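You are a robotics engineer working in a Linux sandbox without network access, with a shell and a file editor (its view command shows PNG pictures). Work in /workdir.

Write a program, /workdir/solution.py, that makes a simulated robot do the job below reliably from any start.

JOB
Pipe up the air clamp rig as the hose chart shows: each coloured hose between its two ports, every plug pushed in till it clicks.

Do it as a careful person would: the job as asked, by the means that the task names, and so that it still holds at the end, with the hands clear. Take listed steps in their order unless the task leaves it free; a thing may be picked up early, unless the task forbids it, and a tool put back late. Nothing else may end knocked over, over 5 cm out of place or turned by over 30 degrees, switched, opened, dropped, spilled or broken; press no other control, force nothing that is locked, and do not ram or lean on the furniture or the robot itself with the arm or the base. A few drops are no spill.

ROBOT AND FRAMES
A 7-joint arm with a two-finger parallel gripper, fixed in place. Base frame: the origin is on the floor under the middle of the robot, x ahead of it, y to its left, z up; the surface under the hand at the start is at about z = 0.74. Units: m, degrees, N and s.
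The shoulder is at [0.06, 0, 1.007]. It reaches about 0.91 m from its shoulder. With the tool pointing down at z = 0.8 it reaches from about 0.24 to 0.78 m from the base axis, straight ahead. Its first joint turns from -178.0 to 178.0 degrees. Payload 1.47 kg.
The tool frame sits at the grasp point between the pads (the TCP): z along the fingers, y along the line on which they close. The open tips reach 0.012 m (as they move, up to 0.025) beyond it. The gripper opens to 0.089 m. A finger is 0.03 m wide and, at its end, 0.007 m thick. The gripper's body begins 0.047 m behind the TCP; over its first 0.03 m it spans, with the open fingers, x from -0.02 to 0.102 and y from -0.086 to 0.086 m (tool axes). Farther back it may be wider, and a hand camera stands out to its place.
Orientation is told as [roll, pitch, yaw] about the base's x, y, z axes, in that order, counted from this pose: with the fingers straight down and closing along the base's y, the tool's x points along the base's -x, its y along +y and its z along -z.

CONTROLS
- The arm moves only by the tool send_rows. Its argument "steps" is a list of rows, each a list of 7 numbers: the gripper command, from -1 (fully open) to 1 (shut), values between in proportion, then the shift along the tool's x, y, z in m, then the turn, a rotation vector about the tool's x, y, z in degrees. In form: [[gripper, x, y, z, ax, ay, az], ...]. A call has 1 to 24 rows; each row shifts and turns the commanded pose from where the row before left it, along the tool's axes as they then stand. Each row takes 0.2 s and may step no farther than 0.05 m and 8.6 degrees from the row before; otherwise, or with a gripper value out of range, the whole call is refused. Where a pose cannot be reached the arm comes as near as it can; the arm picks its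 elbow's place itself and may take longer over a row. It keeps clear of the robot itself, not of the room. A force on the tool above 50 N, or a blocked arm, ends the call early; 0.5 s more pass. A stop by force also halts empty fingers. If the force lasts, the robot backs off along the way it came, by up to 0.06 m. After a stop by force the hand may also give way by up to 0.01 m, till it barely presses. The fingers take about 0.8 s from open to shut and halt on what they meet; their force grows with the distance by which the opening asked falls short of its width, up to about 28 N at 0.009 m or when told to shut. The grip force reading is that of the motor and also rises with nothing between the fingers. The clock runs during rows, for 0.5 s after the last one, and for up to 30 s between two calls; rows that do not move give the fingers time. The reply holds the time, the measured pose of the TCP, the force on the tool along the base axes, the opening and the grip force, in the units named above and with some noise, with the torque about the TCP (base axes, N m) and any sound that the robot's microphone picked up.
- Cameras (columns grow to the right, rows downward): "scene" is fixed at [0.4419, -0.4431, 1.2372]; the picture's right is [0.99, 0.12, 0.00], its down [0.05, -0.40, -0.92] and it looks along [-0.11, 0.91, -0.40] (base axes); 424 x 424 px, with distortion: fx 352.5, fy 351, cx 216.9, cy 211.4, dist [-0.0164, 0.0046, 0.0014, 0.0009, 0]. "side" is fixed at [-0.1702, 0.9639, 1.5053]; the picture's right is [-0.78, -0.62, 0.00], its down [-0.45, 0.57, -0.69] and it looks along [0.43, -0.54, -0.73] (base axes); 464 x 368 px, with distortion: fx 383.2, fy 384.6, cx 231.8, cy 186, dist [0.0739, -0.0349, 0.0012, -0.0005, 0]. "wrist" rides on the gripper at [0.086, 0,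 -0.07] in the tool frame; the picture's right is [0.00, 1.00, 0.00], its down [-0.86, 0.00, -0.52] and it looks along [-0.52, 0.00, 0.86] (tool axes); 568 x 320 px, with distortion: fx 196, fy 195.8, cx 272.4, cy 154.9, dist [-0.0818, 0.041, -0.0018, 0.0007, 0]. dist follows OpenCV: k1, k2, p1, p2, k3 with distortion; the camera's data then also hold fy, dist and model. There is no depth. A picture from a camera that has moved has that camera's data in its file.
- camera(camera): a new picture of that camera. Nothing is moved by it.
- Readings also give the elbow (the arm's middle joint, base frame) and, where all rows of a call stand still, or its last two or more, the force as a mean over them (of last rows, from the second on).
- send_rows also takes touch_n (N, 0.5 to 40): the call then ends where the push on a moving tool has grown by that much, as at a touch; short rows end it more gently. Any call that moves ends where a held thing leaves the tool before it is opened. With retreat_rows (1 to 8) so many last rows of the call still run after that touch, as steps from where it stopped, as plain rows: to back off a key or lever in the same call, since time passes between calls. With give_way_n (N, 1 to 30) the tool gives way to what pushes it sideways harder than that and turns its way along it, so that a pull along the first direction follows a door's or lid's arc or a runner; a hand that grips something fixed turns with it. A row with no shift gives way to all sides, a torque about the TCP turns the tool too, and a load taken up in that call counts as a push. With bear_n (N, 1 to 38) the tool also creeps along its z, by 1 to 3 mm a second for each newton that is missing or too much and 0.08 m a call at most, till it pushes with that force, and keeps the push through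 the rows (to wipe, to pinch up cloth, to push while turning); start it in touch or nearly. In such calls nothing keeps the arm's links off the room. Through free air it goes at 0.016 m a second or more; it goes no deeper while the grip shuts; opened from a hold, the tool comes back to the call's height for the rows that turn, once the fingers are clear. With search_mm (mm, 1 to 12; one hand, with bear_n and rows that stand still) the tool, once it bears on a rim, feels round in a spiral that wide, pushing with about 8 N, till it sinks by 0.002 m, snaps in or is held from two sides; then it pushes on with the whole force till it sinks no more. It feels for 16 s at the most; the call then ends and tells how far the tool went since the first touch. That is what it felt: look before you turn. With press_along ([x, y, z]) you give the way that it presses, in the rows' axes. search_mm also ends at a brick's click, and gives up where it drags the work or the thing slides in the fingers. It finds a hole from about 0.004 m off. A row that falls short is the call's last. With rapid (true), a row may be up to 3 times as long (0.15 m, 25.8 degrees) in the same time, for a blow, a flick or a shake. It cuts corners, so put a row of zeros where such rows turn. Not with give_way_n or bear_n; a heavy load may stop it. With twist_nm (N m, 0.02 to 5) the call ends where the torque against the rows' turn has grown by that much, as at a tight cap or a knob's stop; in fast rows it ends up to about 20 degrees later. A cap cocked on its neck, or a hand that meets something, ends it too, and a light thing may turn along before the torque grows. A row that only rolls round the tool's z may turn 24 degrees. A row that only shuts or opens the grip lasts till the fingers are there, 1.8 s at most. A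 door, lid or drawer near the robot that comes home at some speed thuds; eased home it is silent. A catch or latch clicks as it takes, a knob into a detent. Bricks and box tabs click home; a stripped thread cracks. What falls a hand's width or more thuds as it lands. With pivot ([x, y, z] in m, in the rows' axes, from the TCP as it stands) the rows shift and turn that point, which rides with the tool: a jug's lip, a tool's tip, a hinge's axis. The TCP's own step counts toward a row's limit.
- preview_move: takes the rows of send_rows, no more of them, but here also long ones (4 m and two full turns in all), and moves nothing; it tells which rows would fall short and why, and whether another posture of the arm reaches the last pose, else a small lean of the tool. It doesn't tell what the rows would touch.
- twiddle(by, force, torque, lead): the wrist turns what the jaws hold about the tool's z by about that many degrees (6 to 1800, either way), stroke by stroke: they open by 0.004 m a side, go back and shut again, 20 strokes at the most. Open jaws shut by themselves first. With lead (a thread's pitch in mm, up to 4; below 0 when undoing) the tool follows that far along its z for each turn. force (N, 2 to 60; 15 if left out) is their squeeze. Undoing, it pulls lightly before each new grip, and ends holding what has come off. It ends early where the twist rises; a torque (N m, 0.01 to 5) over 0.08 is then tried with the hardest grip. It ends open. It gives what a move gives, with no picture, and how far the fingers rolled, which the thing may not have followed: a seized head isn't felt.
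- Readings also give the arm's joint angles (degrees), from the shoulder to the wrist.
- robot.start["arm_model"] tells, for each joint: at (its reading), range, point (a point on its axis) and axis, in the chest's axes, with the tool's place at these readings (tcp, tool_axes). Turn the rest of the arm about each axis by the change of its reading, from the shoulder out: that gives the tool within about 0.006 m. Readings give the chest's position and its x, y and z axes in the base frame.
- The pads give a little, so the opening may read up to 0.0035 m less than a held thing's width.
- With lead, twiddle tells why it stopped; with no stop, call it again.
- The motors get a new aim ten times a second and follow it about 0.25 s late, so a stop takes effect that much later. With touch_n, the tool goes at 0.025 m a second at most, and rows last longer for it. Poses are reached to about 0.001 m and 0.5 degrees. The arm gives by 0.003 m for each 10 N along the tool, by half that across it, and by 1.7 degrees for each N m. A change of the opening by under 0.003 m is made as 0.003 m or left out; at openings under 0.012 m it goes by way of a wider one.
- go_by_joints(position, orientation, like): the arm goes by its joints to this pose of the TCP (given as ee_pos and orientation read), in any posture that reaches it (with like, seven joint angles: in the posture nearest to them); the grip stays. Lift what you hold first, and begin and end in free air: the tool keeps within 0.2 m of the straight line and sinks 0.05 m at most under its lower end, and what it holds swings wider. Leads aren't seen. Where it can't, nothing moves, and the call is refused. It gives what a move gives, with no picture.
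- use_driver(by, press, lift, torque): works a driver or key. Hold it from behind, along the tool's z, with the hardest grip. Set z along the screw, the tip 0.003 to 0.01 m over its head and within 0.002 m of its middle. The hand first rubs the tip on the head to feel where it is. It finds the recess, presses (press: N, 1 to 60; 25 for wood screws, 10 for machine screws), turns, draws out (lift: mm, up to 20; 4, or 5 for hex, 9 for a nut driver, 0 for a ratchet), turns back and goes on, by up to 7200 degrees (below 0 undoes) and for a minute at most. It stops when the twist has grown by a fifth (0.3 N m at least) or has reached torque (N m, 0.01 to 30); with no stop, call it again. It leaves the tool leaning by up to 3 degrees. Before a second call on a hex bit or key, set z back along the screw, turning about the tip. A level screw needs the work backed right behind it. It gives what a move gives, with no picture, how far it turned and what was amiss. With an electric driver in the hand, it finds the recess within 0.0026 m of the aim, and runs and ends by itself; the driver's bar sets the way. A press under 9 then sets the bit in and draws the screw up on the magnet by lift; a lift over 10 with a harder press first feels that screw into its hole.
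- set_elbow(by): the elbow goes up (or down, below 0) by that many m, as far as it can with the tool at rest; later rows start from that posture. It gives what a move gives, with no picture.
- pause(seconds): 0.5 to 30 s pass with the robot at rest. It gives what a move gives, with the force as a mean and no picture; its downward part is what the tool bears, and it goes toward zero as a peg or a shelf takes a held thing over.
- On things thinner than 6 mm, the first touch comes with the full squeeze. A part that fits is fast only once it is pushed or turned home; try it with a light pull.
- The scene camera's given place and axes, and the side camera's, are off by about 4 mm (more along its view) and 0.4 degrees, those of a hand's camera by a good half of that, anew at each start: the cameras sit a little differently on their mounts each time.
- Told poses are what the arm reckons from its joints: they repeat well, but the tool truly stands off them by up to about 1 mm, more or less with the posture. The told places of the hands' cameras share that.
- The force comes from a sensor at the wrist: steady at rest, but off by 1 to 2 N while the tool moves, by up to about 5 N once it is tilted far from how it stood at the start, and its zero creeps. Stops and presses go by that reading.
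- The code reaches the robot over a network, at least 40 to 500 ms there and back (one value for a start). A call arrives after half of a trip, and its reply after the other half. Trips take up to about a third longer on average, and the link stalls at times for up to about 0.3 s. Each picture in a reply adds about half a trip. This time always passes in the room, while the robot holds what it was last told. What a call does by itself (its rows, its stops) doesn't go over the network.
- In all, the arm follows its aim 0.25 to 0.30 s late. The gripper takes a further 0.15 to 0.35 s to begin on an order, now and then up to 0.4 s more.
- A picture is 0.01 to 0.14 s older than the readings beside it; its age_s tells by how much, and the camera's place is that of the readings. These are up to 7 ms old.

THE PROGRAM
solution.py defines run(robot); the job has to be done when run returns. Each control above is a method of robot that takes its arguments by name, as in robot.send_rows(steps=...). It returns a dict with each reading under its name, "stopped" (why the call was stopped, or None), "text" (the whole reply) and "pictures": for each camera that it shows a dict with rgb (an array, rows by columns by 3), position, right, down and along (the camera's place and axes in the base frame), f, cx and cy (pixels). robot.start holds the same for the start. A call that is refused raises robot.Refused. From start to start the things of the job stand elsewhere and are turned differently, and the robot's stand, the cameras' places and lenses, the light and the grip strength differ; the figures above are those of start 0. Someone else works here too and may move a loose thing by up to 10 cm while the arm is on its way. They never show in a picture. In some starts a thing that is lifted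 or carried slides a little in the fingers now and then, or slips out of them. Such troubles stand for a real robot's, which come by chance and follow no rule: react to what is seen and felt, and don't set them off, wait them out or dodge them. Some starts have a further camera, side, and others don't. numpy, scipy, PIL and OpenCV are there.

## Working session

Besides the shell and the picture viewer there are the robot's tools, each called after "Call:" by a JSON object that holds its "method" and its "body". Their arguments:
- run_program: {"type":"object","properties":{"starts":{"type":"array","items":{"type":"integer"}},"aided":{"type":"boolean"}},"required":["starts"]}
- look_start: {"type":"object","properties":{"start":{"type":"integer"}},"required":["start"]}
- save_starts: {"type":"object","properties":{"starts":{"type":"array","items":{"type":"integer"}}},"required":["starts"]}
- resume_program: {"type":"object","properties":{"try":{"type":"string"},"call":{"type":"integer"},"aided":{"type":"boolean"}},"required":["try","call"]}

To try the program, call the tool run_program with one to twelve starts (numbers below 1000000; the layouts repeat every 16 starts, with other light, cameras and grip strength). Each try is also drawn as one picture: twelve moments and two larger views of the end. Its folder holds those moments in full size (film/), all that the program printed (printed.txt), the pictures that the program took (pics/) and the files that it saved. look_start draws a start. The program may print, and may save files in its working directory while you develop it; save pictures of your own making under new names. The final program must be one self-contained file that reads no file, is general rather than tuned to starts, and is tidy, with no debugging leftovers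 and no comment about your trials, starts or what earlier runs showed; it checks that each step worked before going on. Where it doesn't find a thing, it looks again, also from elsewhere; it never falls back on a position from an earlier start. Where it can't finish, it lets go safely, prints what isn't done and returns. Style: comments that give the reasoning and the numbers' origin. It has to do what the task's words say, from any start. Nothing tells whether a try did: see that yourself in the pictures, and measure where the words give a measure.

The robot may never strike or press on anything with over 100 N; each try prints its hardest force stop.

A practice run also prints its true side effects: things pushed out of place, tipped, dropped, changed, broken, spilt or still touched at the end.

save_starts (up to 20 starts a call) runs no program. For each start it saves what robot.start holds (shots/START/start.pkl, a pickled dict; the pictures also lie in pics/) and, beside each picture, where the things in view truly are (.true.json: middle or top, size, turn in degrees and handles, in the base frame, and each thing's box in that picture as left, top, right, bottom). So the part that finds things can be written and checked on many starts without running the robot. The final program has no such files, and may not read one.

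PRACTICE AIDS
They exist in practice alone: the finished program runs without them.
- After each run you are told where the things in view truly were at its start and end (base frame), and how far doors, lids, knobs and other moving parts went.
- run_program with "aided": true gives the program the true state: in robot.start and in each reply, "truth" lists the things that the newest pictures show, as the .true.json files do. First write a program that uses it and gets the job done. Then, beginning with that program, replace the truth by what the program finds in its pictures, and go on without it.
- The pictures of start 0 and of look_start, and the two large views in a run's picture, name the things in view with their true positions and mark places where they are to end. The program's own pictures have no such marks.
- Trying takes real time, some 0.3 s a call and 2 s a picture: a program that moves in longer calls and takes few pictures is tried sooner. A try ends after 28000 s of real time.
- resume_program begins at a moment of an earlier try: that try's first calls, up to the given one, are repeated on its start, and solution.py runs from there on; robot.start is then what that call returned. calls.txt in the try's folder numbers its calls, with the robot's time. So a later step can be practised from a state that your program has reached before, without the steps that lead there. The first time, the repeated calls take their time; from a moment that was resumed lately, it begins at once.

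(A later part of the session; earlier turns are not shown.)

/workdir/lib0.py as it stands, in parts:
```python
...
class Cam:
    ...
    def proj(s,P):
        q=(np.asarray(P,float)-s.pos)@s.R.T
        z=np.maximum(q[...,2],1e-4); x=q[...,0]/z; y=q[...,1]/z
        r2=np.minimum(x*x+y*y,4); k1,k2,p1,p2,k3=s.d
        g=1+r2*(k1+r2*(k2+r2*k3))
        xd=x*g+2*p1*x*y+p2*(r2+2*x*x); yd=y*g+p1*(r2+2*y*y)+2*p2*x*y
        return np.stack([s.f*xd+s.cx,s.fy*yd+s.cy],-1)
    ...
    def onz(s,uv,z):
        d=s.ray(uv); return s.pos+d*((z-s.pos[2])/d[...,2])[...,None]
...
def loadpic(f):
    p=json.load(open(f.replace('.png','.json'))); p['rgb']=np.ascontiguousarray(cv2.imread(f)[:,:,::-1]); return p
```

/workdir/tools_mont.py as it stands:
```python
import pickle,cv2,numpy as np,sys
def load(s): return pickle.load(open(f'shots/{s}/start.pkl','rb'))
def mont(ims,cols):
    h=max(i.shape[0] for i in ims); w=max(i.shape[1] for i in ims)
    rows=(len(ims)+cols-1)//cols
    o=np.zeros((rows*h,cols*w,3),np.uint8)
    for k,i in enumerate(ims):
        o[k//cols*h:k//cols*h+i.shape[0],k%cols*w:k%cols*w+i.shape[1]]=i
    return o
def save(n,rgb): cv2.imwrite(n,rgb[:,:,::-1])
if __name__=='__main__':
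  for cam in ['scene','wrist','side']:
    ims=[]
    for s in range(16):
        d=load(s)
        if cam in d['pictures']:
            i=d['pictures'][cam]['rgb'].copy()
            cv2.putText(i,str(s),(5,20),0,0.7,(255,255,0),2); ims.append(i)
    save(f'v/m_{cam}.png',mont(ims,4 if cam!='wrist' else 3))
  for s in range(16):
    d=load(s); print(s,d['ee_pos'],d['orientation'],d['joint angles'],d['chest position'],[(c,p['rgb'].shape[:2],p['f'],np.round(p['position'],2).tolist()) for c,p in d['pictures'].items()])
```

View /workdir/v/a.png

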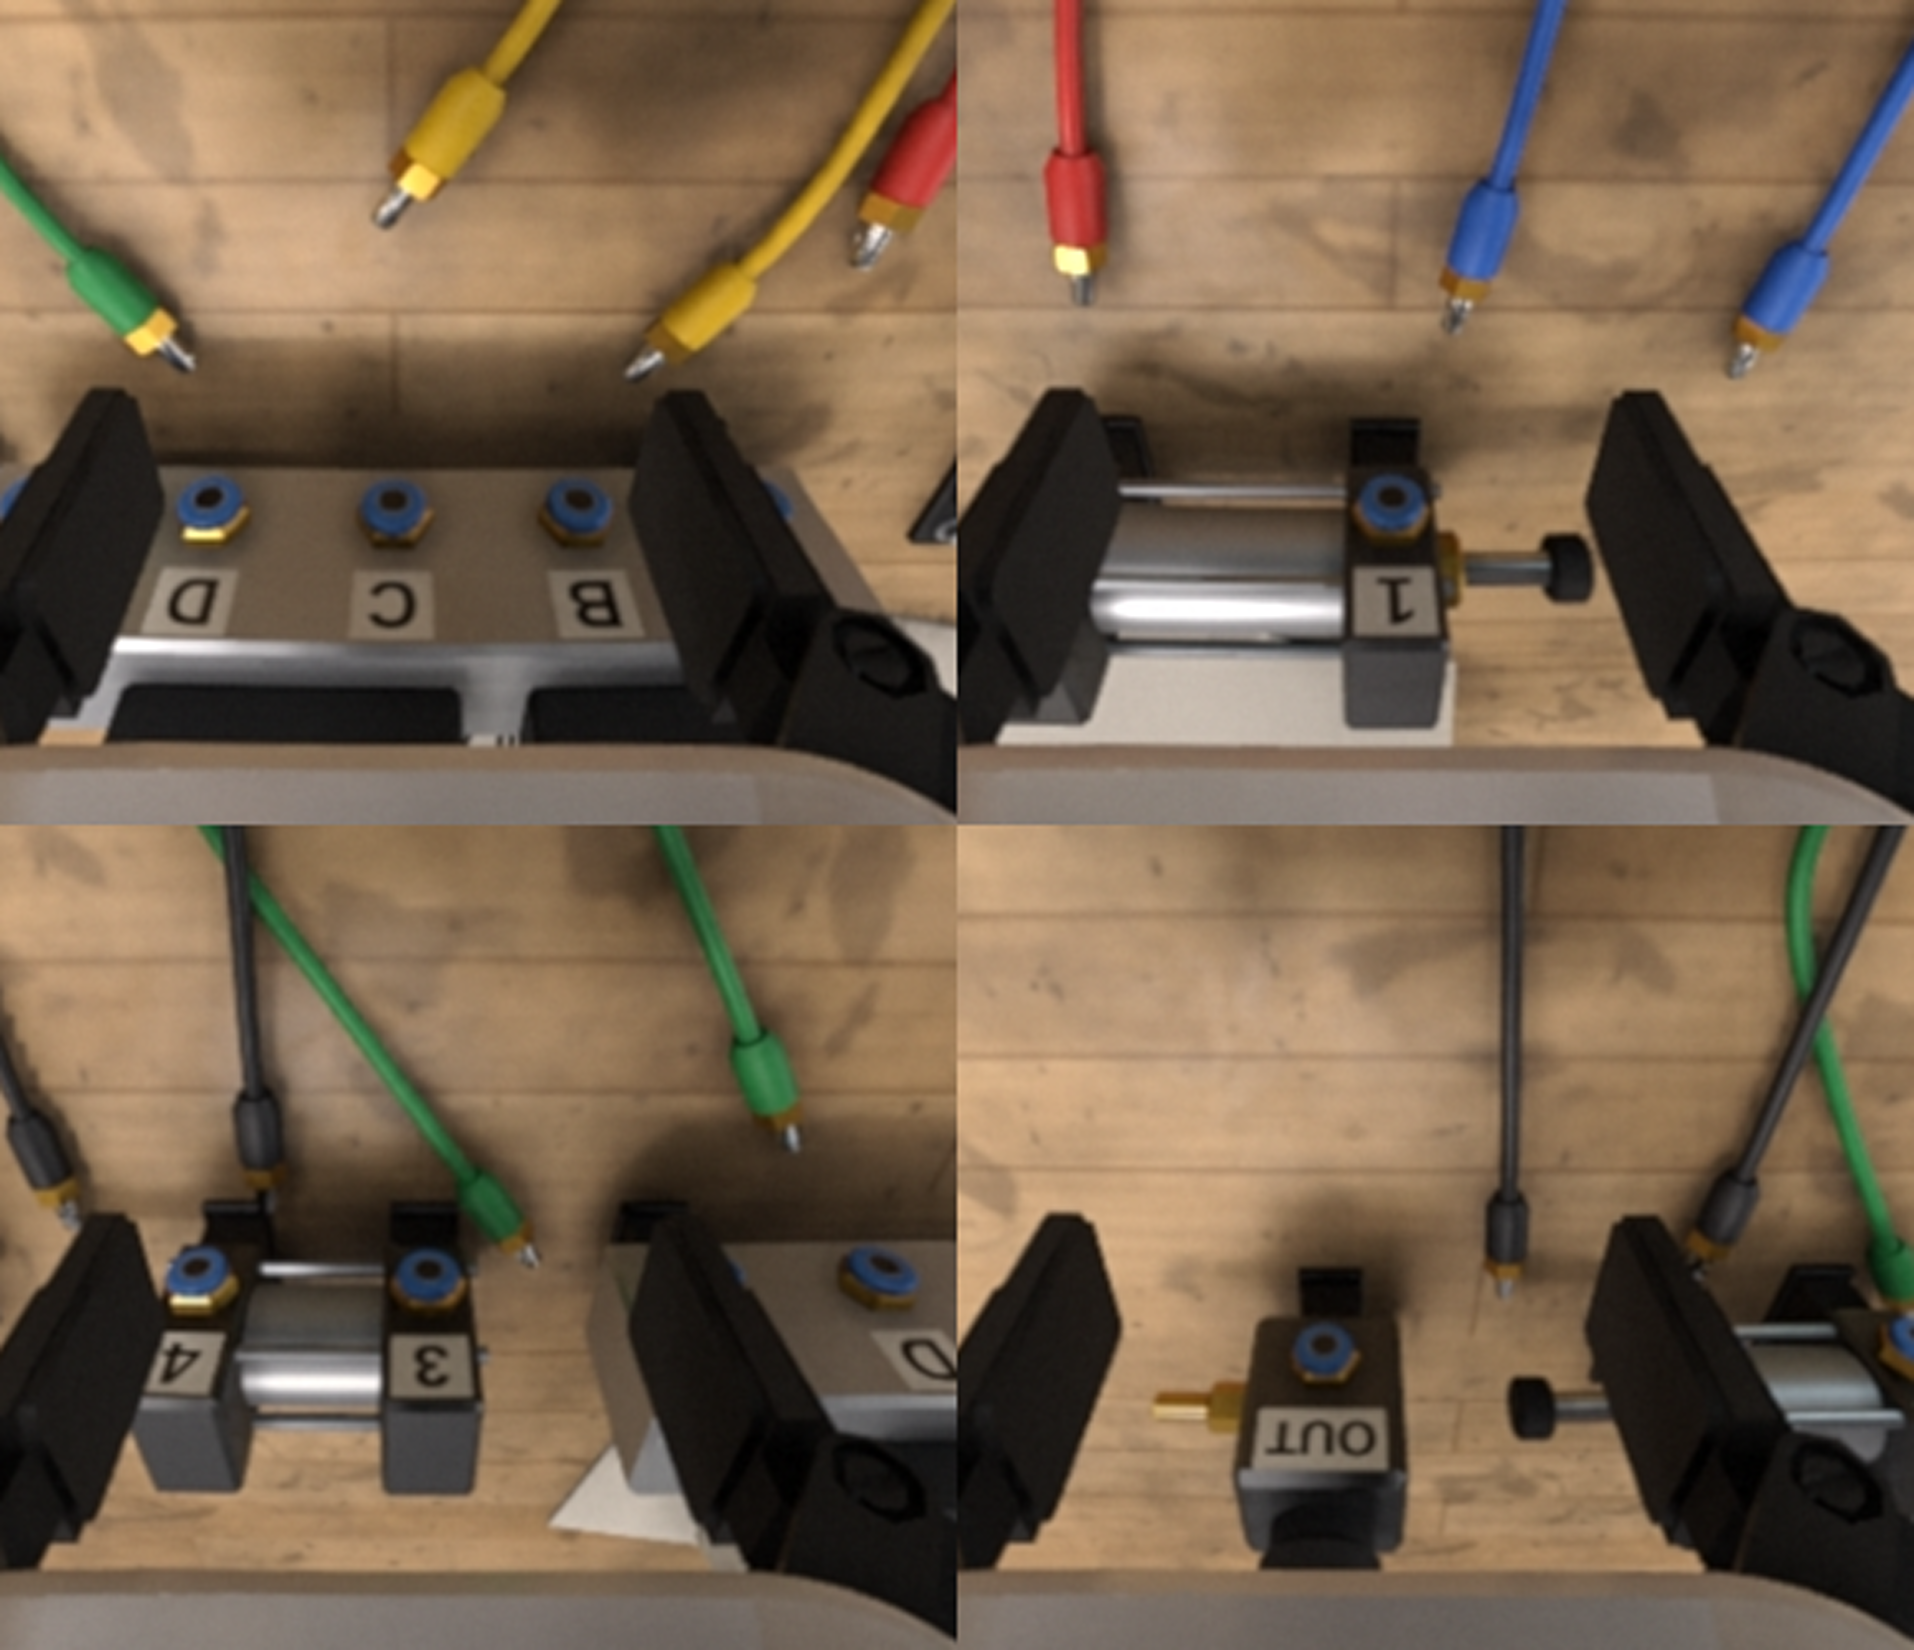

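```bash
cd /workdir; cat > t1.py <<'E'
from tools_mont import *
from lib0 import *
from scipy.optimize import least_squares
from scipy import ndimage as ndi
R='runs/002_start0/pics/'
names='1 2 A B C D P 3 4 O'.split()
ap=np.array([[.233,.723],[.301,.656],[.381,.576],[.417,.540],[.452,.505],[.487,.469],[.522,.434],[.576,.377],[.621,.331],[.706,.247]])
obs=[];cams=[]
for f in sorted(glob.glob(R+'*wrist.png'))[1:]:
    p=loadpic(f); c=Cam(p); cams.append(c)
    im=cv2.resize(p['rgb'],None,fx=4,fy=4,interpolation=cv2.INTER_CUBIC).astype(float)
    b=im[...,2]-im[...,0]
    m=(b>0.3*im[...,2]+5).astype(np.uint8)
    n,l,st,ce=cv2.connectedComponentsWithStats(m)
    for i in range(1,n):
        if not 300<st[i,4]<7000: continue
        mi=l==i; h=ndi.binary_fill_holes(mi)&~mi
        if h.sum()<30: continue
        y,x=np.nonzero(h); uv=(np.array([x.mean(),y.mean()])+.5)/4-.5
        P=c.onz(uv,0.785); k=np.argmin(np.linalg.norm(ap-P[:2],axis=1))
        if np.linalg.norm(ap[k]-P[:2])<0.02: obs.append((len(cams)-1,k,uv))
print(len(obs))
import copy
def res(x,w=1):
    P=x[:30].reshape(10,3); r=[]
    for ci,k,uv in obs:
        c=copy.copy(cams[ci]); c.pos=c.pos+x[30:33]@c.R; c.R=Rot.from_rotvec(x[33:36]).as_matrix()@c.R
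        r+=list((c.proj(P[k])-uv+x[36:38])/0.4)
    return np.r_[r,x[30:33]/0.002,x[33:36]/0.004,x[36:38]/0.001]
x0=np.r_[np.c_[ap,np.full(10,.785)].ravel(),np.zeros(8)]
s=least_squares(res,x0,loss='soft_l1'); x=s.x
P=x[:30].reshape(10,3); print(np.round(P,4)); print(x[30:33]*1e3,np.degrees(x[33:36]),np.std(s.fun)*.4)
u=P[-1]-P[0]; u[2]=0; u/=np.linalg.norm(u); n=np.array([-u[1],u[0],0]); print('yaw',np.degrees(np.arctan2(n[1],n[0])))
print(np.round((P-P[4])@u,4),np.round((P-P[4])@n,4))
E
python3 t1.py
```

```text
5
[[0.2432 0.671  0.7775]
 [0.2911 0.6436 0.7685]
 [0.3795 0.5778 0.7853]
 [0.41   0.536  0.7851]
 [0.4519 0.5056 0.786 ]
 [0.4803 0.4658 0.7876]
 [0.522  0.434  0.785 ]
 [0.583  0.3818 0.7741]
 [0.634  0.3405 0.7733]
 [0.7085 0.2433 0.7822]]
[-0.09359326 -0.0017654  -0.00164305] [-0.00142155  0.01008517  0.00400251] 0.010448001753155476
yaw 47.40672573193643
[-0.2656 -0.2118 -0.1022 -0.0514  0.      0.0478  0.1     0.1803  0.2458
  0.3664] [-0.0194 -0.0072  0.0042 -0.0059  0.     -0.0101 -0.0053 -0.0024  0.0017
 -0.0194]
```

```bash
cd /workdir; cat > t1.py <<'E'
from tools_mont import *
from lib0 import *
from scipy.optimize import least_squares
from scipy import ndimage as ndi
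R='runs/002_start0/pics/'
ap=np.array([[.233,.723],[.301,.656],[.381,.576],[.417,.540],[.452,.505],[.487,.469],[.522,.434],[.576,.377],[.621,.331],[.706,.247]])
n=np.array([.7071,.7071,0]);u=np.array([.7071,-.7071,0]);z=np.array([0,0,1.])
obs=[];cams=[];pat=[]
g=np.arange(-64,65)*0.00025
k=np.arange(-26,27)*0.25; rr=np.hypot(*np.meshgrid(k,k))
T=np.clip((rr-3.1)/1.0+.5,0,1).astype(np.float32); M=(rr<6.0).astype(np.float32)
for f in sorted(glob.glob(R+'*wrist.png'))[1:]:
    p=loadpic(f); c=Cam(p); cams.append(c)
    for j in range(10):
        P0=np.r_[ap[j],.785]-0.002*n
        X=P0+g[None,:,None]*u-g[:,None,None]*z
        uv=c.proj(X).astype(np.float32)
        o=cv2.remap(c.rgb,uv[...,0],uv[...,1],cv2.INTER_CUBIC)
        b=o[...,2].astype(np.float32)-o[...,0]
        if (b>30).sum()<800: continue
        Tz=(T-(T*M).sum()/M.sum())*M
        s=cv2.filter2D(np.clip(b,0,None),-1,Tz/(Tz**2).sum())
        iy,ix=np.unravel_index(s.argmax(),s.shape)
        ring=ndi.map_coordinates(b,[iy+20*np.sin(np.arange(16)*np.pi/8),ix+20*np.cos(np.arange(16)*np.pi/8)],order=1)
        if ring.min()<15: continue
        obs.append((len(cams)-1,j,uv[iy,ix].astype(float)))
        o=o.copy(); cv2.circle(o,(ix,iy),12,(255,255,0),1); cv2.circle(o,(ix,iy),28,(255,0,0),1); pat.append(o)
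save('v/a.png',mont(pat,12))
print(len(obs))
import copy
def res(x,w=1):
    P=x[:30].reshape(10,3); r=[]
    for ci,k,uv in obs:
        c=copy.copy(cams[ci]); c.pos=c.pos+x[30:33]@c.R; c.R=Rot.from_rotvec(x[33:36]).as_matrix()@c.R
        r+=list((c.proj(P[k])-uv+x[36:38])/0.4)
    return np.r_[r,x[30:33]/0.002,x[33:36]/0.004,x[36:38]/0.001]
x0=np.r_[np.c_[ap,np.full(10,.785)].ravel(),np.zeros(8)]
s=least_squares(res,x0,loss='soft_l1'); x=s.x
P=x[:30].reshape(10,3); print(np.round(P,4)); print(x[30:33]*1e3,np.degrees(x[33:36]),np.std(s.fun)*.4)
u=P[-1]-P[0]; u[2]=0; u/=np.linalg.norm(u); n=np.array([-u[1],u[0],0]); print('yaw',np.degrees(np.arctan2(n[1],n[0])))
print(np.round((P-P[4])@u,4),np.round((P-P[4])@n,4))
E
python3 t1.py
```

```text
19
[[0.2223 0.712  0.7999]
 [0.3169 0.6622 0.774 ]
 [0.4024 0.5736 0.7839]
 [0.4192 0.544  0.7834]
 [0.4549 0.5141 0.7808]
 [0.4933 0.4726 0.7804]
 [0.5259 0.4358 0.783 ]
 [0.5808 0.3782 0.7838]
 [0.6272 0.3326 0.7828]
 [0.7096 0.2466 0.7842]]
[-0.79109454  3.3389296   0.97650172] [ 0.08823606 -0.06966417 -0.07787573] 0.24615282438821795
yaw 46.31708098805253
[-0.3049 -0.202  -0.079  -0.0464  0.      0.0565  0.1054  0.1849  0.25
  0.369 ] [-0.0176  0.0118  0.0068 -0.0031  0.     -0.0035 -0.0076 -0.0113 -0.0122
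 -0.0176]
```

View /workdir/v/a.png

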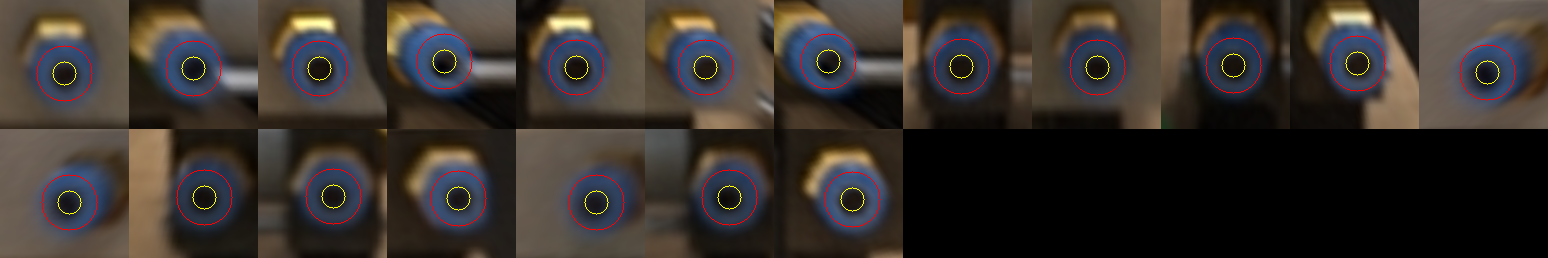

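```bash
cd /workdir; cat > exp_base.py <<'E'
import numpy as np, pickle, time
from scipy.spatial.transform import Rotation as Rot
R0=np.diag([-1.,1,-1])
def rot(o): return Rot.from_euler('xyz',o,degrees=True).as_matrix()@R0
KEYS=('time','ee_pos','orientation','wrist_force','wrist_torque','finger_gap','grip_force','joint angles','chest position','chest axes','elbow','stopped','text','pictures',"joints allow a turn about the tool's z of")
class A:
    def __init__(s,robot):
        s.robot=robot; s.r=robot.start; s.g=-1
    def show(s,tag,r):
        s.r=r
        print(tag,'t',r['time'],r['ee_pos'],r['orientation'],'F',r['wrist_force'],'T',r['wrist_torque'],'gap',r['finger_gap'],r['grip_force'],'stop',r['stopped'],{k:v for k,v in r.items() if k not in KEYS}, 'J7',r['joint angles'][6])
        return r
    def rows(s,p,o,step=0.04):
        r=s.r; p0=np.array(r['ee_pos']); Ra=rot(r['orientation']); Rb=rot(o)
        rv=Rot.from_matrix(Ra.T@Rb).as_rotvec(degrees=True); d=np.array(p)-p0
        n=max(1,int(np.ceil(max(np.linalg.norm(d)/step,np.linalg.norm(rv)/8))))
        out=[];R=Ra
        for i in range(n):
            out.append([s.g,*(R.T@d/n),*(rv/n)]); R=R@Rot.from_rotvec(rv/n,degrees=True).as_matrix()
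        return [[float(x) for x in o] for o in out]
    def go(s,p,o,step=0.04,still=2,**k):
        return s.show(f'go {np.round(p,4).tolist()}',s.robot.send_rows(steps=s.rows(p,o,step)+[[s.g,0,0,0,0,0,0]]*still,**k))
    def raw(s,rows,**k): return s.show(f'raw {k}',s.robot.send_rows(steps=[[float(s.g)]+[float(x) for x in r]+[0.]*(6-len(r)) for r in rows],**k))
    def grip(s,g): s.g=g; return s.raw([[0,0,0]])
    def pause(s,t=0.5): return s.show('pause',s.robot.pause(seconds=t))
    def pic(s,c='wrist'): return s.robot.camera(camera=c)['pictures'][c]
def dirv(y): return np.array([np.cos(np.radians(y)),np.sin(np.radians(y)),0])
Z=np.array([0,0,1.])
E
cat exp_base.py - > solution.py <<'E'
def run(robot):
    a=A(robot); n=dirv(45); u=dirv(-45); C=np.array([.453,.506,.785])
    for s,back,z in [(-.25,.10,.86),(-.25,.04,.82),(-.12,.04,.82),(-.12,.10,.82),(0,.10,.86),(0,.04,.82),(.1,.04,.82),(.2,.10,.82),(.2,.04,.82),(.33,.04,.82),(.33,.10,.86)]:
        p=C+s*u-back*n; p[2]=z
        a.go(p,[0,0,45]); a.pic()
    a.pause(); a.pause()
    a.g=0.66
    a.go([.38,.38,.80],[0,0,10])
    a.raw([[0,0,.01]]*5,touch_n=3); a.pause()
    a.g=0.3
    a.go([.38,.38,.80],[0,0,10])
    p=np.array([.383,.453,.80])-0.012*dirv(10)
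    a.go(p,[0,0,10]); a.pic()
    p[2]=0.767
    a.go(p,[0,0,10],step=0.015,touch_n=5); a.pic()
    a.grip(1); a.pause(); a.pic()
    p[2]=0.81
    a.go(p,[0,0,10]); a.pic()
    q=C-0.06*n; q[2]=.785+0.767-0.7475
    a.go(q,[0,0,45]); a.pic(); a.pic('side'); a.pic('scene')
    a.raw([[-.005,0,0]]*8,touch_n=3); a.pause(); a.pic()
E
```

```text
(no output)
```

Call:
{"method": "run_program", "body": {"starts": [0]}}

```text
start 0: the program ran to its end; ended at 44 s after 44 calls; force stops 0; side effects: ar yellow plug is still touched; picture: runs/003_start0/film.png
truly, at the start (base frame, m): blue air hose middle [0.053, 0.676, 0.744]; blue hose plug middle [0.126, 0.78, 0.747], turned -56.0 degrees; blue hose plug middle [0.177, 0.704, 0.747], turned -56.0 degrees; red air hose middle [0.179, 0.514, 0.744]; red hose plug middle [0.247, 0.621, 0.747], turned -54.0 degrees; red hose plug middle [0.302, 0.547, 0.747], turned -54.0 degrees; yellow air hose middle [0.266, 0.458, 0.744]; yellow hose plug middle [0.367, 0.544, 0.747], turned -80.0 degrees; yellow hose plug middle [0.383, 0.453, 0.747], turned -80.0 degrees; green air hose middle [0.498, 0.302, 0.744]; green hose plug middle [0.478, 0.428, 0.747], turned -12.0 degrees; green hose plug middle [0.569, 0.408, 0.747], turned -11.0 degrees; black air hose middle [0.552, 0.223, 0.746]; black hose plug middle [0.604, 0.332, 0.748], turned -47.0 degrees; black hose plug middle [0.661, 0.288, 0.747], turned -40.0 degrees
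truly, at the end (base frame, m): blue air hose middle [0.053, 0.676, 0.744]; blue hose plug middle [0.126, 0.78, 0.747], turned -56.0 degrees; blue hose plug middle [0.177, 0.704, 0.747], turned -56.0 degrees; red air hose middle [0.179, 0.514, 0.744]; red hose plug middle [0.247, 0.621, 0.747], turned -54.0 degrees; red hose plug middle [0.302, 0.547, 0.747], turned -54.0 degrees; yellow air hose middle [0.333, 0.425, 0.754]; yellow hose plug middle [0.367, 0.551, 0.748], turned -50.0 degrees; yellow hose plug middle [0.435, 0.487, 0.784], turned -45.0 degrees; green air hose middle [0.498, 0.302, 0.744]; green hose plug middle [0.478, 0.428, 0.747], turned -12.0 degrees; green hose plug middle [0.569, 0.408, 0.747], turned -11.0 degrees; black air hose middle [0.552, 0.223, 0.746]; black hose plug middle [0.604, 0.332, 0.748], turned -47.0 degrees; black hose plug middle [0.661, 0.288, 0.747], turned -40.0 degrees; hose chart middle [0.507, 0.732, 0.873], turned -60.0 degrees
 0.49, 0.04]} J7 -103.5
raw {'touch_n': 3} t 27.4 [0.3804, 0.3805, 0.7652] [0.0, 0.0, 9.8] F [0.4, -0.1, 0.4] T [-0.03, 0.04, -0.01] gap 0.0148 0.0 stop stopped in row 5: the force on the tool changed by as much as was asked; the commanded pose now lies on the row's line, as far along as the tool got {'stopped in row 5': "the force on the tool changed by as much as was asked; the commanded pose now lies on the row's line, as far along as the tool got"} J7 -101.7
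pause t 28.5 [0.3802, 0.3804, 0.7652] [0.0, 0.0, 9.8] F [0.3, 0.2, 0.0] T [-0.02, 0.05, 0.0] gap 0.0148 0.0 stop None {'mean force': [0.39, 0.21, 0.03]} J7 -101.7
go [0.38, 0.38, 0.8] t 29.7 [0.3796, 0.3797, 0.8001] [0.0, 0.0, 9.8] F [0.4, 0.2, 0.0] T [-0.02, 0.06, 0.01] gap 0.0308 0.1 stop None {'mean force': [0.08, -0.06, 0.48]} J7 -103.9
go [0.3712, 0.4509, 0.8] t 31.1 [0.3711, 0.4512, 0.7993] [0.0, 0.0, 10.2] F [0.0, 0.1, 0.0] T [-0.01, 0.01, 0.01] gap 0.0308 0.0 stop None {'mean force': [0.26, 0.66, -0.35]} J7 -101.5
go [0.3712, 0.4509, 0.767] t 33.6 [0.3712, 0.4508, 0.7678] [0.0, 0.0, 10.2] F [0.3, 0.1, 0.1] T [-0.01, 0.06, 0.01] gap 0.0308 0.1 stop None {'mean force': [0.3, 0.14, 0.0]} J7 -99.8
raw {} t 35.1 [0.3712, 0.4508, 0.7679] [0.0, 0.0, 10.2] F [0.4, 0.0, 0.4] T [-0.04, 0.06, 0.01] gap 0.0148 27.7 stop None {'mean force': [0.35, 0.02, 0.14]} J7 -99.8
pause t 36.2 [0.3712, 0.4508, 0.7679] [0.0, 0.0, 10.2] F [0.4, 0.0, 0.1] T [-0.02, 0.05, 0.01] gap 0.0148 28.1 stop None {'mean force': [0.4, -0.07, 0.18]} J7 -99.8
go [0.3712, 0.4509, 0.81] t 37.7 [0.371, 0.4508, 0.8098] [0.1, -0.2, 9.8] F [0.2, 0.3, -0.4] T [-0.04, 0.03, 0.0] gap 0.0148 28.2 stop None {'mean force': [0.13, 0.2, -0.08]} J7 -101.3
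go [0.4106, 0.4636, 0.8045] t 40.0 [0.4114, 0.4639, 0.8039] [0.0, 0.2, 44.9] F [-0.1, -0.2, -0.1] T [0.03, -0.03, 0.0] gap 0.0148 27.8 stop None {'mean force': [0.41, 0.03, -0.36]} J7 -139.0
raw {'touch_n': 3} t 42.5 [0.4264, 0.478, 0.804] [-0.1, 0.2, 44.9] F [-0.4, -0.4, -0.2] T [-0.07, 0.02, -0.01] gap 0.0148 28.2 stop stopped in row 6: the force on the tool changed by as much as was asked; the commanded pose now lies on the row's line, as far along as the tool got {'stopped in row 6': "the force on the tool changed by as much as was asked; the commanded pose now lies on the row's line, as far along as the tool got"} J7 -141.1
pause t 43.6 [0.4262, 0.4783, 0.8041] [0.0, 0.2, 44.9] F [0.0, 0.1, -0.4] T [-0.05, 0.03, 0.0] gap 0.0148 27.8 stop None {'mean force': [-0.19, -0.16, -0.45]} J7 -141.1
```

```bash
cd /workdir; cut -c1-200 runs/003_start0/printed.txt | head -20; cat > show.py <<'E'
import sys,glob
from tools_mont import *
R=sys.argv[1]; a=int(sys.argv[2]); b=int(sys.argv[3]); cols=int(sys.argv[4]) if len(sys.argv)>4 else 3; sc=float(sys.argv[5]) if len(sys.argv)>5 else 1
fs=[f for f in sorted(glob.glob(R+'/pics/*.png')) if a<=int(f.split('/')[-1].split('_')[0])<=b]
ims=[]
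for f in fs:
    i=np.ascontiguousarray(cv2.imread(f)[:,:,::-1]); i=cv2.resize(i,None,fx=sc,fy=sc,interpolation=cv2.INTER_CUBIC); cv2.putText(i,f.split('/')[-1][:-4],(5,20),0,0.6,(255,255,0),2); ims.append(i)
save('v/a.png',mont(ims,cols)); print(len(fs))
E
ls runs/003_start0/pics | grep png | tr '\n' ' '; python3 show.py runs/003_start0 30 100 3
```

```text
go [0.2055, 0.6121, 0.86] t 3.2 [0.2054, 0.6121, 0.8601] [0.0, -0.1, 44.9] F [-0.1, 0.0, -0.2] T [0.01, -0.02, 0.01] gap 0.0887 0.0 stop None {'mean force': [-0.04, 0.69, -0.29]} J7 -141.6
go [0.2479, 0.6545, 0.82] t 4.8 [0.2477, 0.6547, 0.8198] [0.0, 0.2, 45.0] F [-0.1, 0.1, -0.1] T [-0.02, -0.01, 0.01] gap 0.0887 0.1 stop None {'mean force': [0.28, 0.22, 0.07]} J7 -144.9
go [0.3399, 0.5626, 0.82] t 6.7 [0.3403, 0.5624, 0.8196] [0.0, 0.1, 45.1] F [-0.1, 0.1, 0.1] T [-0.02, 0.0, 0.01] gap 0.0887 0.0 stop None {'mean force': [0.19, -0.24, 0.11]} J7 -154.3
go [0.2974, 0.5201, 0.82] t 8.2 [0.2972, 0.52, 0.8197] [0.0, -0.1, 45.0] F [0.2, 0.4, 0.1] T [-0.05, 0.03, 0.01] gap 0.0887 0.0 stop None {'mean force': [-0.08, -0.05, 0.08]} J7 -152.5
go [0.3823, 0.4353, 0.86] t 10.1 [0.3821, 0.4351, 0.8601] [0.0, 0.0, 45.0] F [0.3, 0.3, 0.3] T [-0.03, 0.06, 0.01] gap 0.0887 0.2 stop None {'mean force': [0.45, -0.14, 0.3]} J7 -166.6
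go [0.4247, 0.4777, 0.82] t 11.7 [0.4253, 0.4781, 0.8206] [0.0, -0.1, 45.0] F [0.4, 0.1, 0.1] T [0.0, 0.06, 0.0] gap 0.0887 0.1 stop None {'mean force': [0.33, 0.55, -0.09]} J7 -165.9
go [0.4954, 0.407, 0.82] t 13.4 [0.4951, 0.4065, 0.82] [0.0, 0.0, 45.0] F [0.1, 0.3, -0.1] T [-0.04, 0.04, 0.01] gap 0.0887 0.1 stop None {'mean force': [0.1, -0.04, -0.08]} J7 -175.4
go [0.5237, 0.2939, 0.82] t 15.2 [0.5238, 0.2942, 0.8198] [0.0, 0.0, 45.1] F [0.2, 0.0, 0.1] T [0.0, 0.03, 0.0] gap 0.0887 0.1 stop None {'mean force': [0.09, -0.28, 0.11]} J7 -175.4
go [0.5661, 0.3363, 0.82] t 16.7 [0.566, 0.3362, 0.8198] [0.0, 0.0, 45.0] F [-0.1, 0.0, -0.1] T [-0.01, -0.01, 0.01] gap 0.0887 0.1 stop None {'mean force': [0.34, 0.12, -0.11]} J7 -174.6
go [0.6581, 0.2444, 0.82] t 18.6 [0.6582, 0.2441, 0.8201] [0.0, 0.0, 45.0] F [0.1, 0.4, -0.3] T [-0.04, 0.02, 0.01] gap 0.0887 0.1 stop None {'mean force': [0.04, -0.26, 0.11]} J7 -175.5
go [0.6156, 0.2019, 0.86] t 20.1 [0.6152, 0.2023, 0.86] [0.0, 0.0, 45.0] F [0.1, 0.3, -0.1] T [-0.04, 0.02, 0.0] gap 0.0887 0.1 stop None {'mean force': [-0.48, -0.09, 0.14]} J7 -174.0
pause t 21.4 [0.6153, 0.2024, 0.86] [0.0, 0.0, 45.0] F [0.0, 0.4, 0.0] T [-0.05, 0.01, 0.0] gap 0.0887 0.0 stop None {'mean force': [-0.01, 0.36, -0.05]} J7 -174.0
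pause t 22.4 [0.6153, 0.2024, 0.86] [0.0, 0.0, 45.0] F [0.0, 0.2, 0.0] T [-0.03, 0.0, 0.0] gap 0.0887 0.0 stop None {'mean force': [-0.01, 0.34, -0.05]} J7 -174.0
go [0.38, 0.38, 0.8] t 25.1 [0.3795, 0.3808, 0.7996] [0.0, 0.0, 9.8] F [0.0, 0.1, 0.1] T [-0.02, 0.01, 0.0] gap 0.0148 0.0 stop None {'mean force': [-0.09, 0.49, 0.04]} J7 -103.5
raw {'touch_n': 3} t 27.4 [0.3804, 0.3805, 0.7652] [0.0, 0.0, 9.8] F [0.4, -0.1, 0.4] T [-0.03, 0.04, -0.01] gap 0.0148 0.0 stop stopped in row 5: the force on the tool changed by as much as was asked
pause t 28.5 [0.3802, 0.3804, 0.7652] [0.0, 0.0, 9.8] F [0.3, 0.2, 0.0] T [-0.02, 0.05, 0.0] gap 0.0148 0.0 stop None {'mean force': [0.39, 0.21, 0.03]} J7 -101.7
go [0.38, 0.38, 0.8] t 29.7 [0.3796, 0.3797, 0.8001] [0.0, 0.0, 9.8] F [0.4, 0.2, 0.0] T [-0.02, 0.06, 0.01] gap 0.0308 0.1 stop None {'mean force': [0.08, -0.06, 0.48]} J7 -103.9
go [0.3712, 0.4509, 0.8] t 31.1 [0.3711, 0.4512, 0.7993] [0.0, 0.0, 10.2] F [0.0, 0.1, 0.0] T [-0.01, 0.01, 0.01] gap 0.0308 0.0 stop None {'mean force': [0.26, 0.66, -0.35]} J7 -101.5
go [0.3712, 0.4509, 0.767] t 33.6 [0.3712, 0.4508, 0.7678] [0.0, 0.0, 10.2] F [0.3, 0.1, 0.1] T [-0.01, 0.06, 0.01] gap 0.0308 0.1 stop None {'mean force': [0.3, 0.14, 0.0]} J7 -99.8
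raw {} t 35.1 [0.3712, 0.4508, 0.7679] [0.0, 0.0, 10.2] F [0.4, 0.0, 0.4] T [-0.04, 0.06, 0.01] gap 0.0148 27.7 stop None {'mean force': [0.35, 0.02, 0.14]} J7 -99.8
000_scene.png 000_side.png 000_wrist.png 002_wrist.png 004_wrist.png 007_wrist.png 009_wrist.png 011_wrist.png 014_wrist.png 016_wrist.png 018_wrist.png 020_wrist.png 023_wrist.png 025_wrist.png 035_wrist.png 038_wrist.png 041_wrist.png 043_wrist.png 046_wrist.png 047_side.png 048_scene.png 051_wrist.png 8
```

View /workdir/v/a.png

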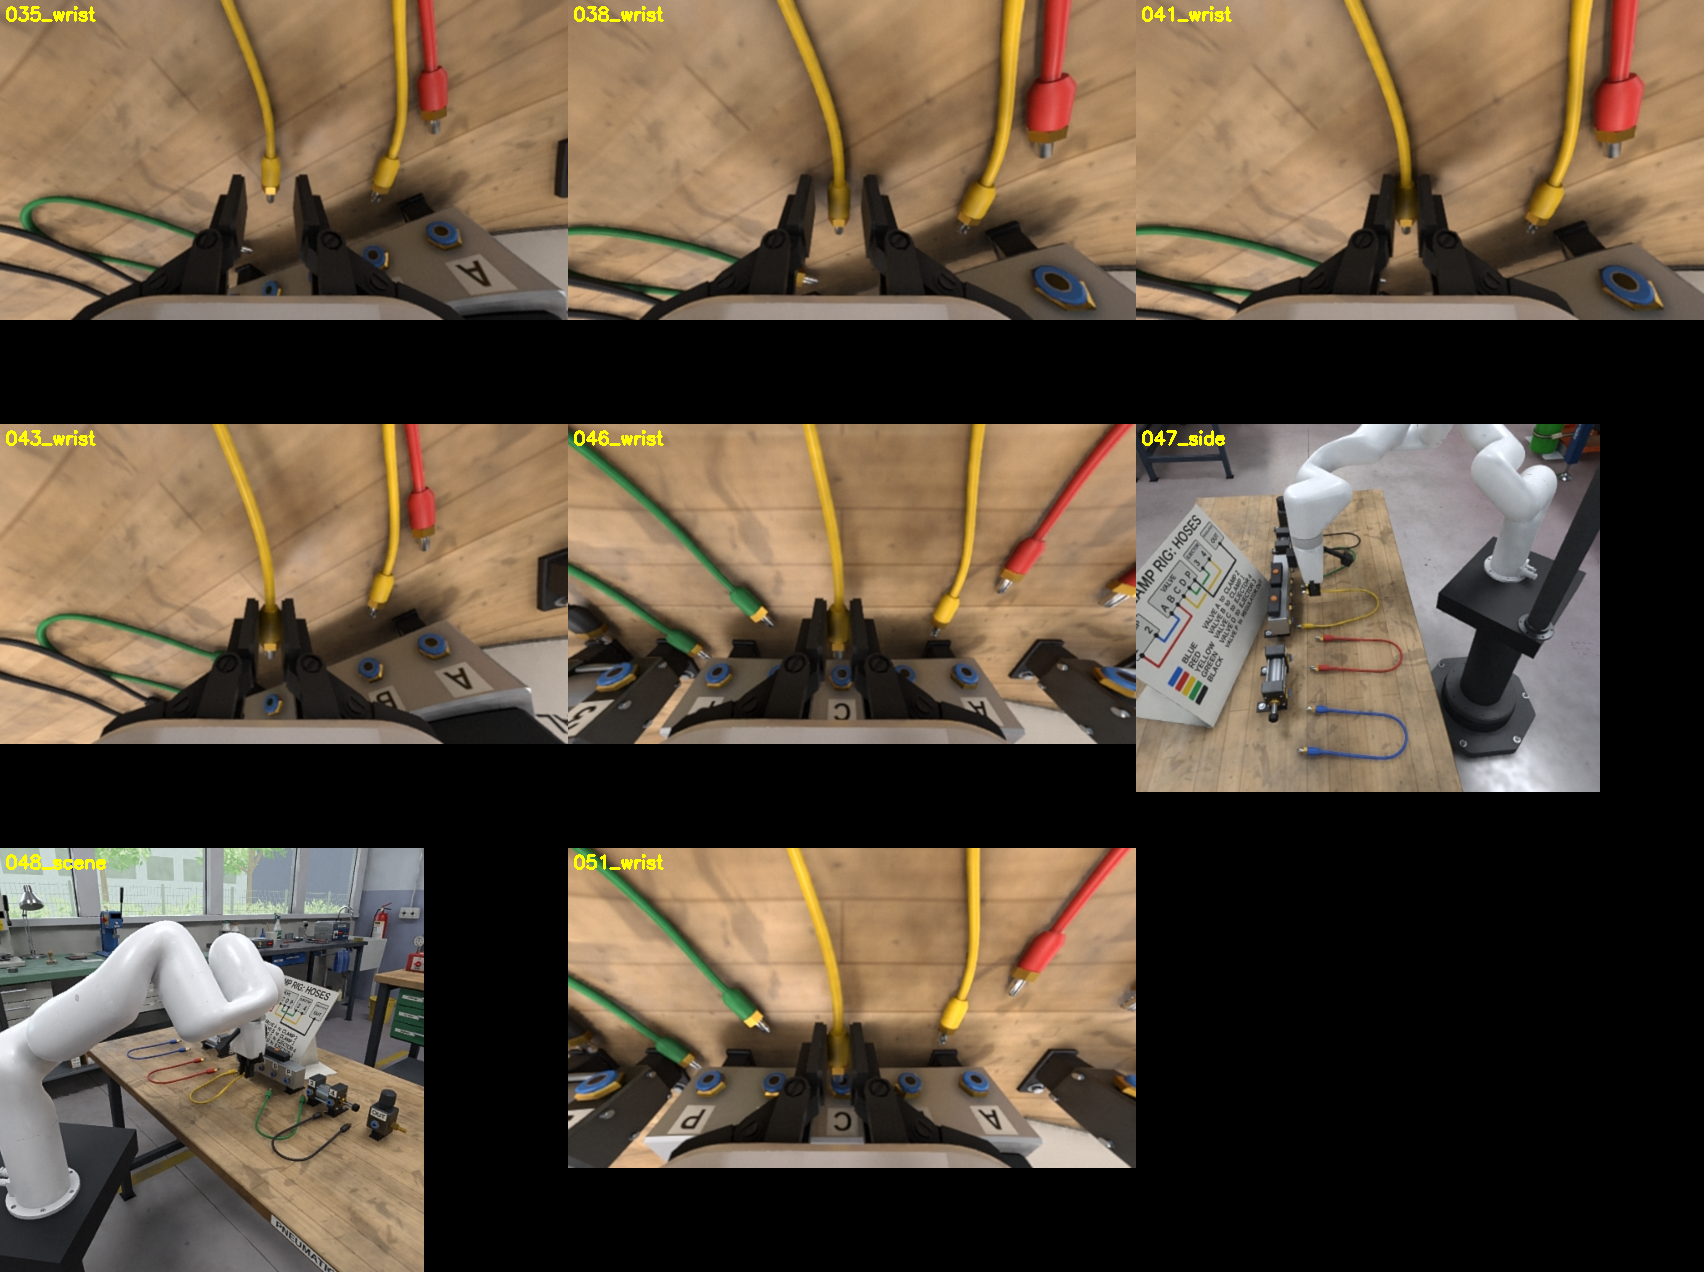

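```bash
cd /workdir; tail -3 runs/003_start0/calls.txt; cat exp_base.py - > solution.py <<'E'
def run(robot):
    a=A(robot); n=dirv(45); u=dirv(-45); C=np.array([.453,.506,.785]); a.g=1
    a.pause()
    r=a.raw([[0,0,0]]*5,bear_n=36,search_mm=5,press_along=[-1,0,0]); print(r['text']); a.pause(); a.pic()
    a.raw([[.002,0,0]]*3,touch_n=4); a.pause()
    a.raw([[.002,0,0]]*3,touch_n=4); a.pause(); a.pic()
E
```

```text
42 42.5 s send_rows
43 43.6 s pause
44 43.7 s camera
```

Call:
{"method": "resume_program", "body": {"try": "003_start0", "call": 43}}

```text
start 0: the program ran to its end; ended at 58 s after 9 calls; force stops 0; side effects: ar yellow plug is still touched; picture: runs/004_start0/film.png
truly, at the start (base frame, m): blue air hose middle [0.053, 0.676, 0.744]; blue hose plug middle [0.126, 0.78, 0.747], turned -56.0 degrees; blue hose plug middle [0.177, 0.704, 0.747], turned -56.0 degrees; red air hose middle [0.179, 0.514, 0.744]; red hose plug middle [0.247, 0.621, 0.747], turned -54.0 degrees; red hose plug middle [0.302, 0.547, 0.747], turned -54.0 degrees; yellow air hose middle [0.266, 0.458, 0.744]; yellow hose plug middle [0.367, 0.544, 0.747], turned -80.0 degrees; yellow hose plug middle [0.383, 0.453, 0.747], turned -80.0 degrees; green air hose middle [0.498, 0.302, 0.744]; green hose plug middle [0.478, 0.428, 0.747], turned -12.0 degrees; green hose plug middle [0.569, 0.408, 0.747], turned -11.0 degrees; black air hose middle [0.552, 0.223, 0.746]; black hose plug middle [0.604, 0.332, 0.748], turned -47.0 degrees; black hose plug middle [0.661, 0.288, 0.747], turned -40.0 degrees
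truly, at the end (base frame, m): blue air hose middle [0.053, 0.676, 0.744]; blue hose plug middle [0.126, 0.78, 0.747], turned -56.0 degrees; blue hose plug middle [0.177, 0.704, 0.747], turned -56.0 degrees; red air hose middle [0.179, 0.514, 0.744]; red hose plug middle [0.247, 0.621, 0.747], turned -54.0 degrees; red hose plug middle [0.302, 0.547, 0.747], turned -54.0 degrees; yellow air hose middle [0.345, 0.428, 0.755]; yellow hose plug middle [0.367, 0.554, 0.748], turned -45.0 degrees; yellow hose plug middle [0.443, 0.499, 0.785], turned -45.0 degrees; green air hose middle [0.498, 0.302, 0.744]; green hose plug middle [0.478, 0.428, 0.747], turned -12.0 degrees; green hose plug middle [0.569, 0.408, 0.747], turned -11.0 degrees; black air hose middle [0.552, 0.223, 0.746]; black hose plug middle [0.604, 0.332, 0.748], turned -47.0 degrees; black hose plug middle [0.661, 0.288, 0.747], turned -40.0 degrees; hose chart middle [0.507, 0.732, 0.873], turned -60.0 degrees
3, 0.4956, 0.8048] [0.1, 10.3, 45.1] F [-1.0, -1.2, -0.1] T [0.0, 0.05, 0.0] gap 0.0148 27.8 stop stopped in row 5: it sank and bears again, or is held from two sides; the commanded pose is now the measured one {'mean force': [-9.67, -10.5, 1.61], 'the tool went since the first touch': [0.0138, 0.0167, 0.0012], 'heard': 'snap', 'stopped in row 5': 'it sank and bears again, or is held from two sides; the commanded pose is now the measured one'} J7 -149.9
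time: 52.3
ee_pos: [0.4393, 0.4956, 0.8048]
orientation: [0.1, 10.3, 45.1]
wrist_force: [-1.0, -1.2, -0.1]
mean force: [-9.67, -10.5, 1.61]
wrist_torque: [0.0, 0.05, 0.0]
finger_gap: 0.0148
grip_force: 27.8
joint angles: [19.5, 66.6, 61.8, 66.9, -51.1, 84.8, -149.9]
elbow: [0.307, 0.1371, 1.1008]
joints allow a turn about the tool's z of: [350.0, -30.0]
the tool went since the first touch: [0.0138, 0.0167, 0.0012]
chest position: [0.0001, -0.0001, 1.007]
chest axes: [[1.0, 0.0, 0.0], [0.0, 1.0, 0.0], [0.0, 0.0, 1.0]]
heard: snap
stopped in row 5: it sank and bears again, or is held from two sides; the commanded pose is now the measured one
pause t 53.4 [0.4393, 0.4956, 0.8048] [0.1, 10.2, 45.1] F [-0.2, -0.5, -0.2] T [0.05, 0.01, 0.0] gap 0.0148 28.5 stop None {'mean force': [-0.43, -0.56, -0.27]} J7 -149.8
raw {'touch_n': 4} t 54.6 [0.4392, 0.4956, 0.8048] [0.1, 10.2, 45.1] F [0.0, 0.0, -0.1] T [0.02, -0.01, 0.0] gap 0.0148 27.6 stop stopped in row 3: the force on the tool changed by as much as was asked; the commanded pose now lies on the row's line, as far along as the tool got {'stopped in row 3': "the force on the tool changed by as much as was asked; the commanded pose now lies on the row's line, as far along as the tool got"} J7 -149.8
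pause t 55.7 [0.4392, 0.4956, 0.8048] [0.1, 10.2, 45.1] F [-0.2, 0.2, 0.1] T [0.01, -0.02, 0.01] gap 0.0148 27.6 stop None {'mean force': [-0.08, 0.21, -0.06]} J7 -149.8
raw {'touch_n': 4} t 56.7 [0.4392, 0.4955, 0.8048] [0.1, 10.2, 45.1] F [0.3, 0.1, 0.0] T [0.04, 0.03, 0.0] gap 0.0148 28.4 stop stopped in row 2: the force on the tool changed by as much as was asked; the commanded pose now lies on the row's line, as far along as the tool got {'stopped in row 2': "the force on the tool changed by as much as was asked; the commanded pose now lies on the row's line, as far along as the tool got"} J7 -149.8
pause t 57.8 [0.4392, 0.4955, 0.8048] [0.1, 10.2, 45.1] F [0.1, 0.3, -0.1] T [0.0, 0.03, 0.01] gap 0.0148 28.4 stop None {'mean force': [0.07, 0.27, -0.03]} J7 -149.8
```

```bash
cd /workdir; cat exp_base.py - > solution.py <<'E'
def run(robot):
    a=A(robot); n=dirv(45); u=dirv(-45); a.g=1
    p0=np.array([0.4262, 0.4783, 0.8041])
    a.show=lambda tag,r:(setattr(a,'r',r),r)[1]
    def rep(t):
        r=a.r; d=np.array(r['ee_pos'])-p0; F=np.array(r.get('mean force',r['wrist_force']))
        print(t,'n u z mm',np.round([d@n*1e3,d@u*1e3,d[2]*1e3],1),'F',np.round([F@n,F@u,F[2]],1),r['orientation'],r.get('heard'),(r['stopped'] or '')[:20])
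    for du,dz in [(0,0),(-1,0),(-2,0),(-3,0),(-4,0),(-5,0),(1,0),(-2,1),(-2,2),(-2,3),(-2,4),(-2,-1),(-2,-2)]:
        a.raw([[.012,0,0]])
        a.go(p0-0.005*n+du*1e-3*u+dz*1e-3*Z,[0,0,45],still=0); a.go(p0-0.005*n+du*1e-3*u+dz*1e-3*Z,[0,0,45]); rep('  at')
        a.raw([[-.002,0,0]]*6,touch_n=4); rep((du,dz))
    a.raw([[.012,0,0]])
    a.go(p0-0.005*n-.002*u+.001*Z,[0,0,45]); a.go(p0-0.005*n-.002*u+.001*Z,[0,0,45])
    for i in range(28):
        a.raw([[-.001,0,0],[0,0,0],[0,0,0],[0,0,0]]); rep(i)
        if a.r['stopped']: break
    a.pic()
E
```

```text
(no output)
```

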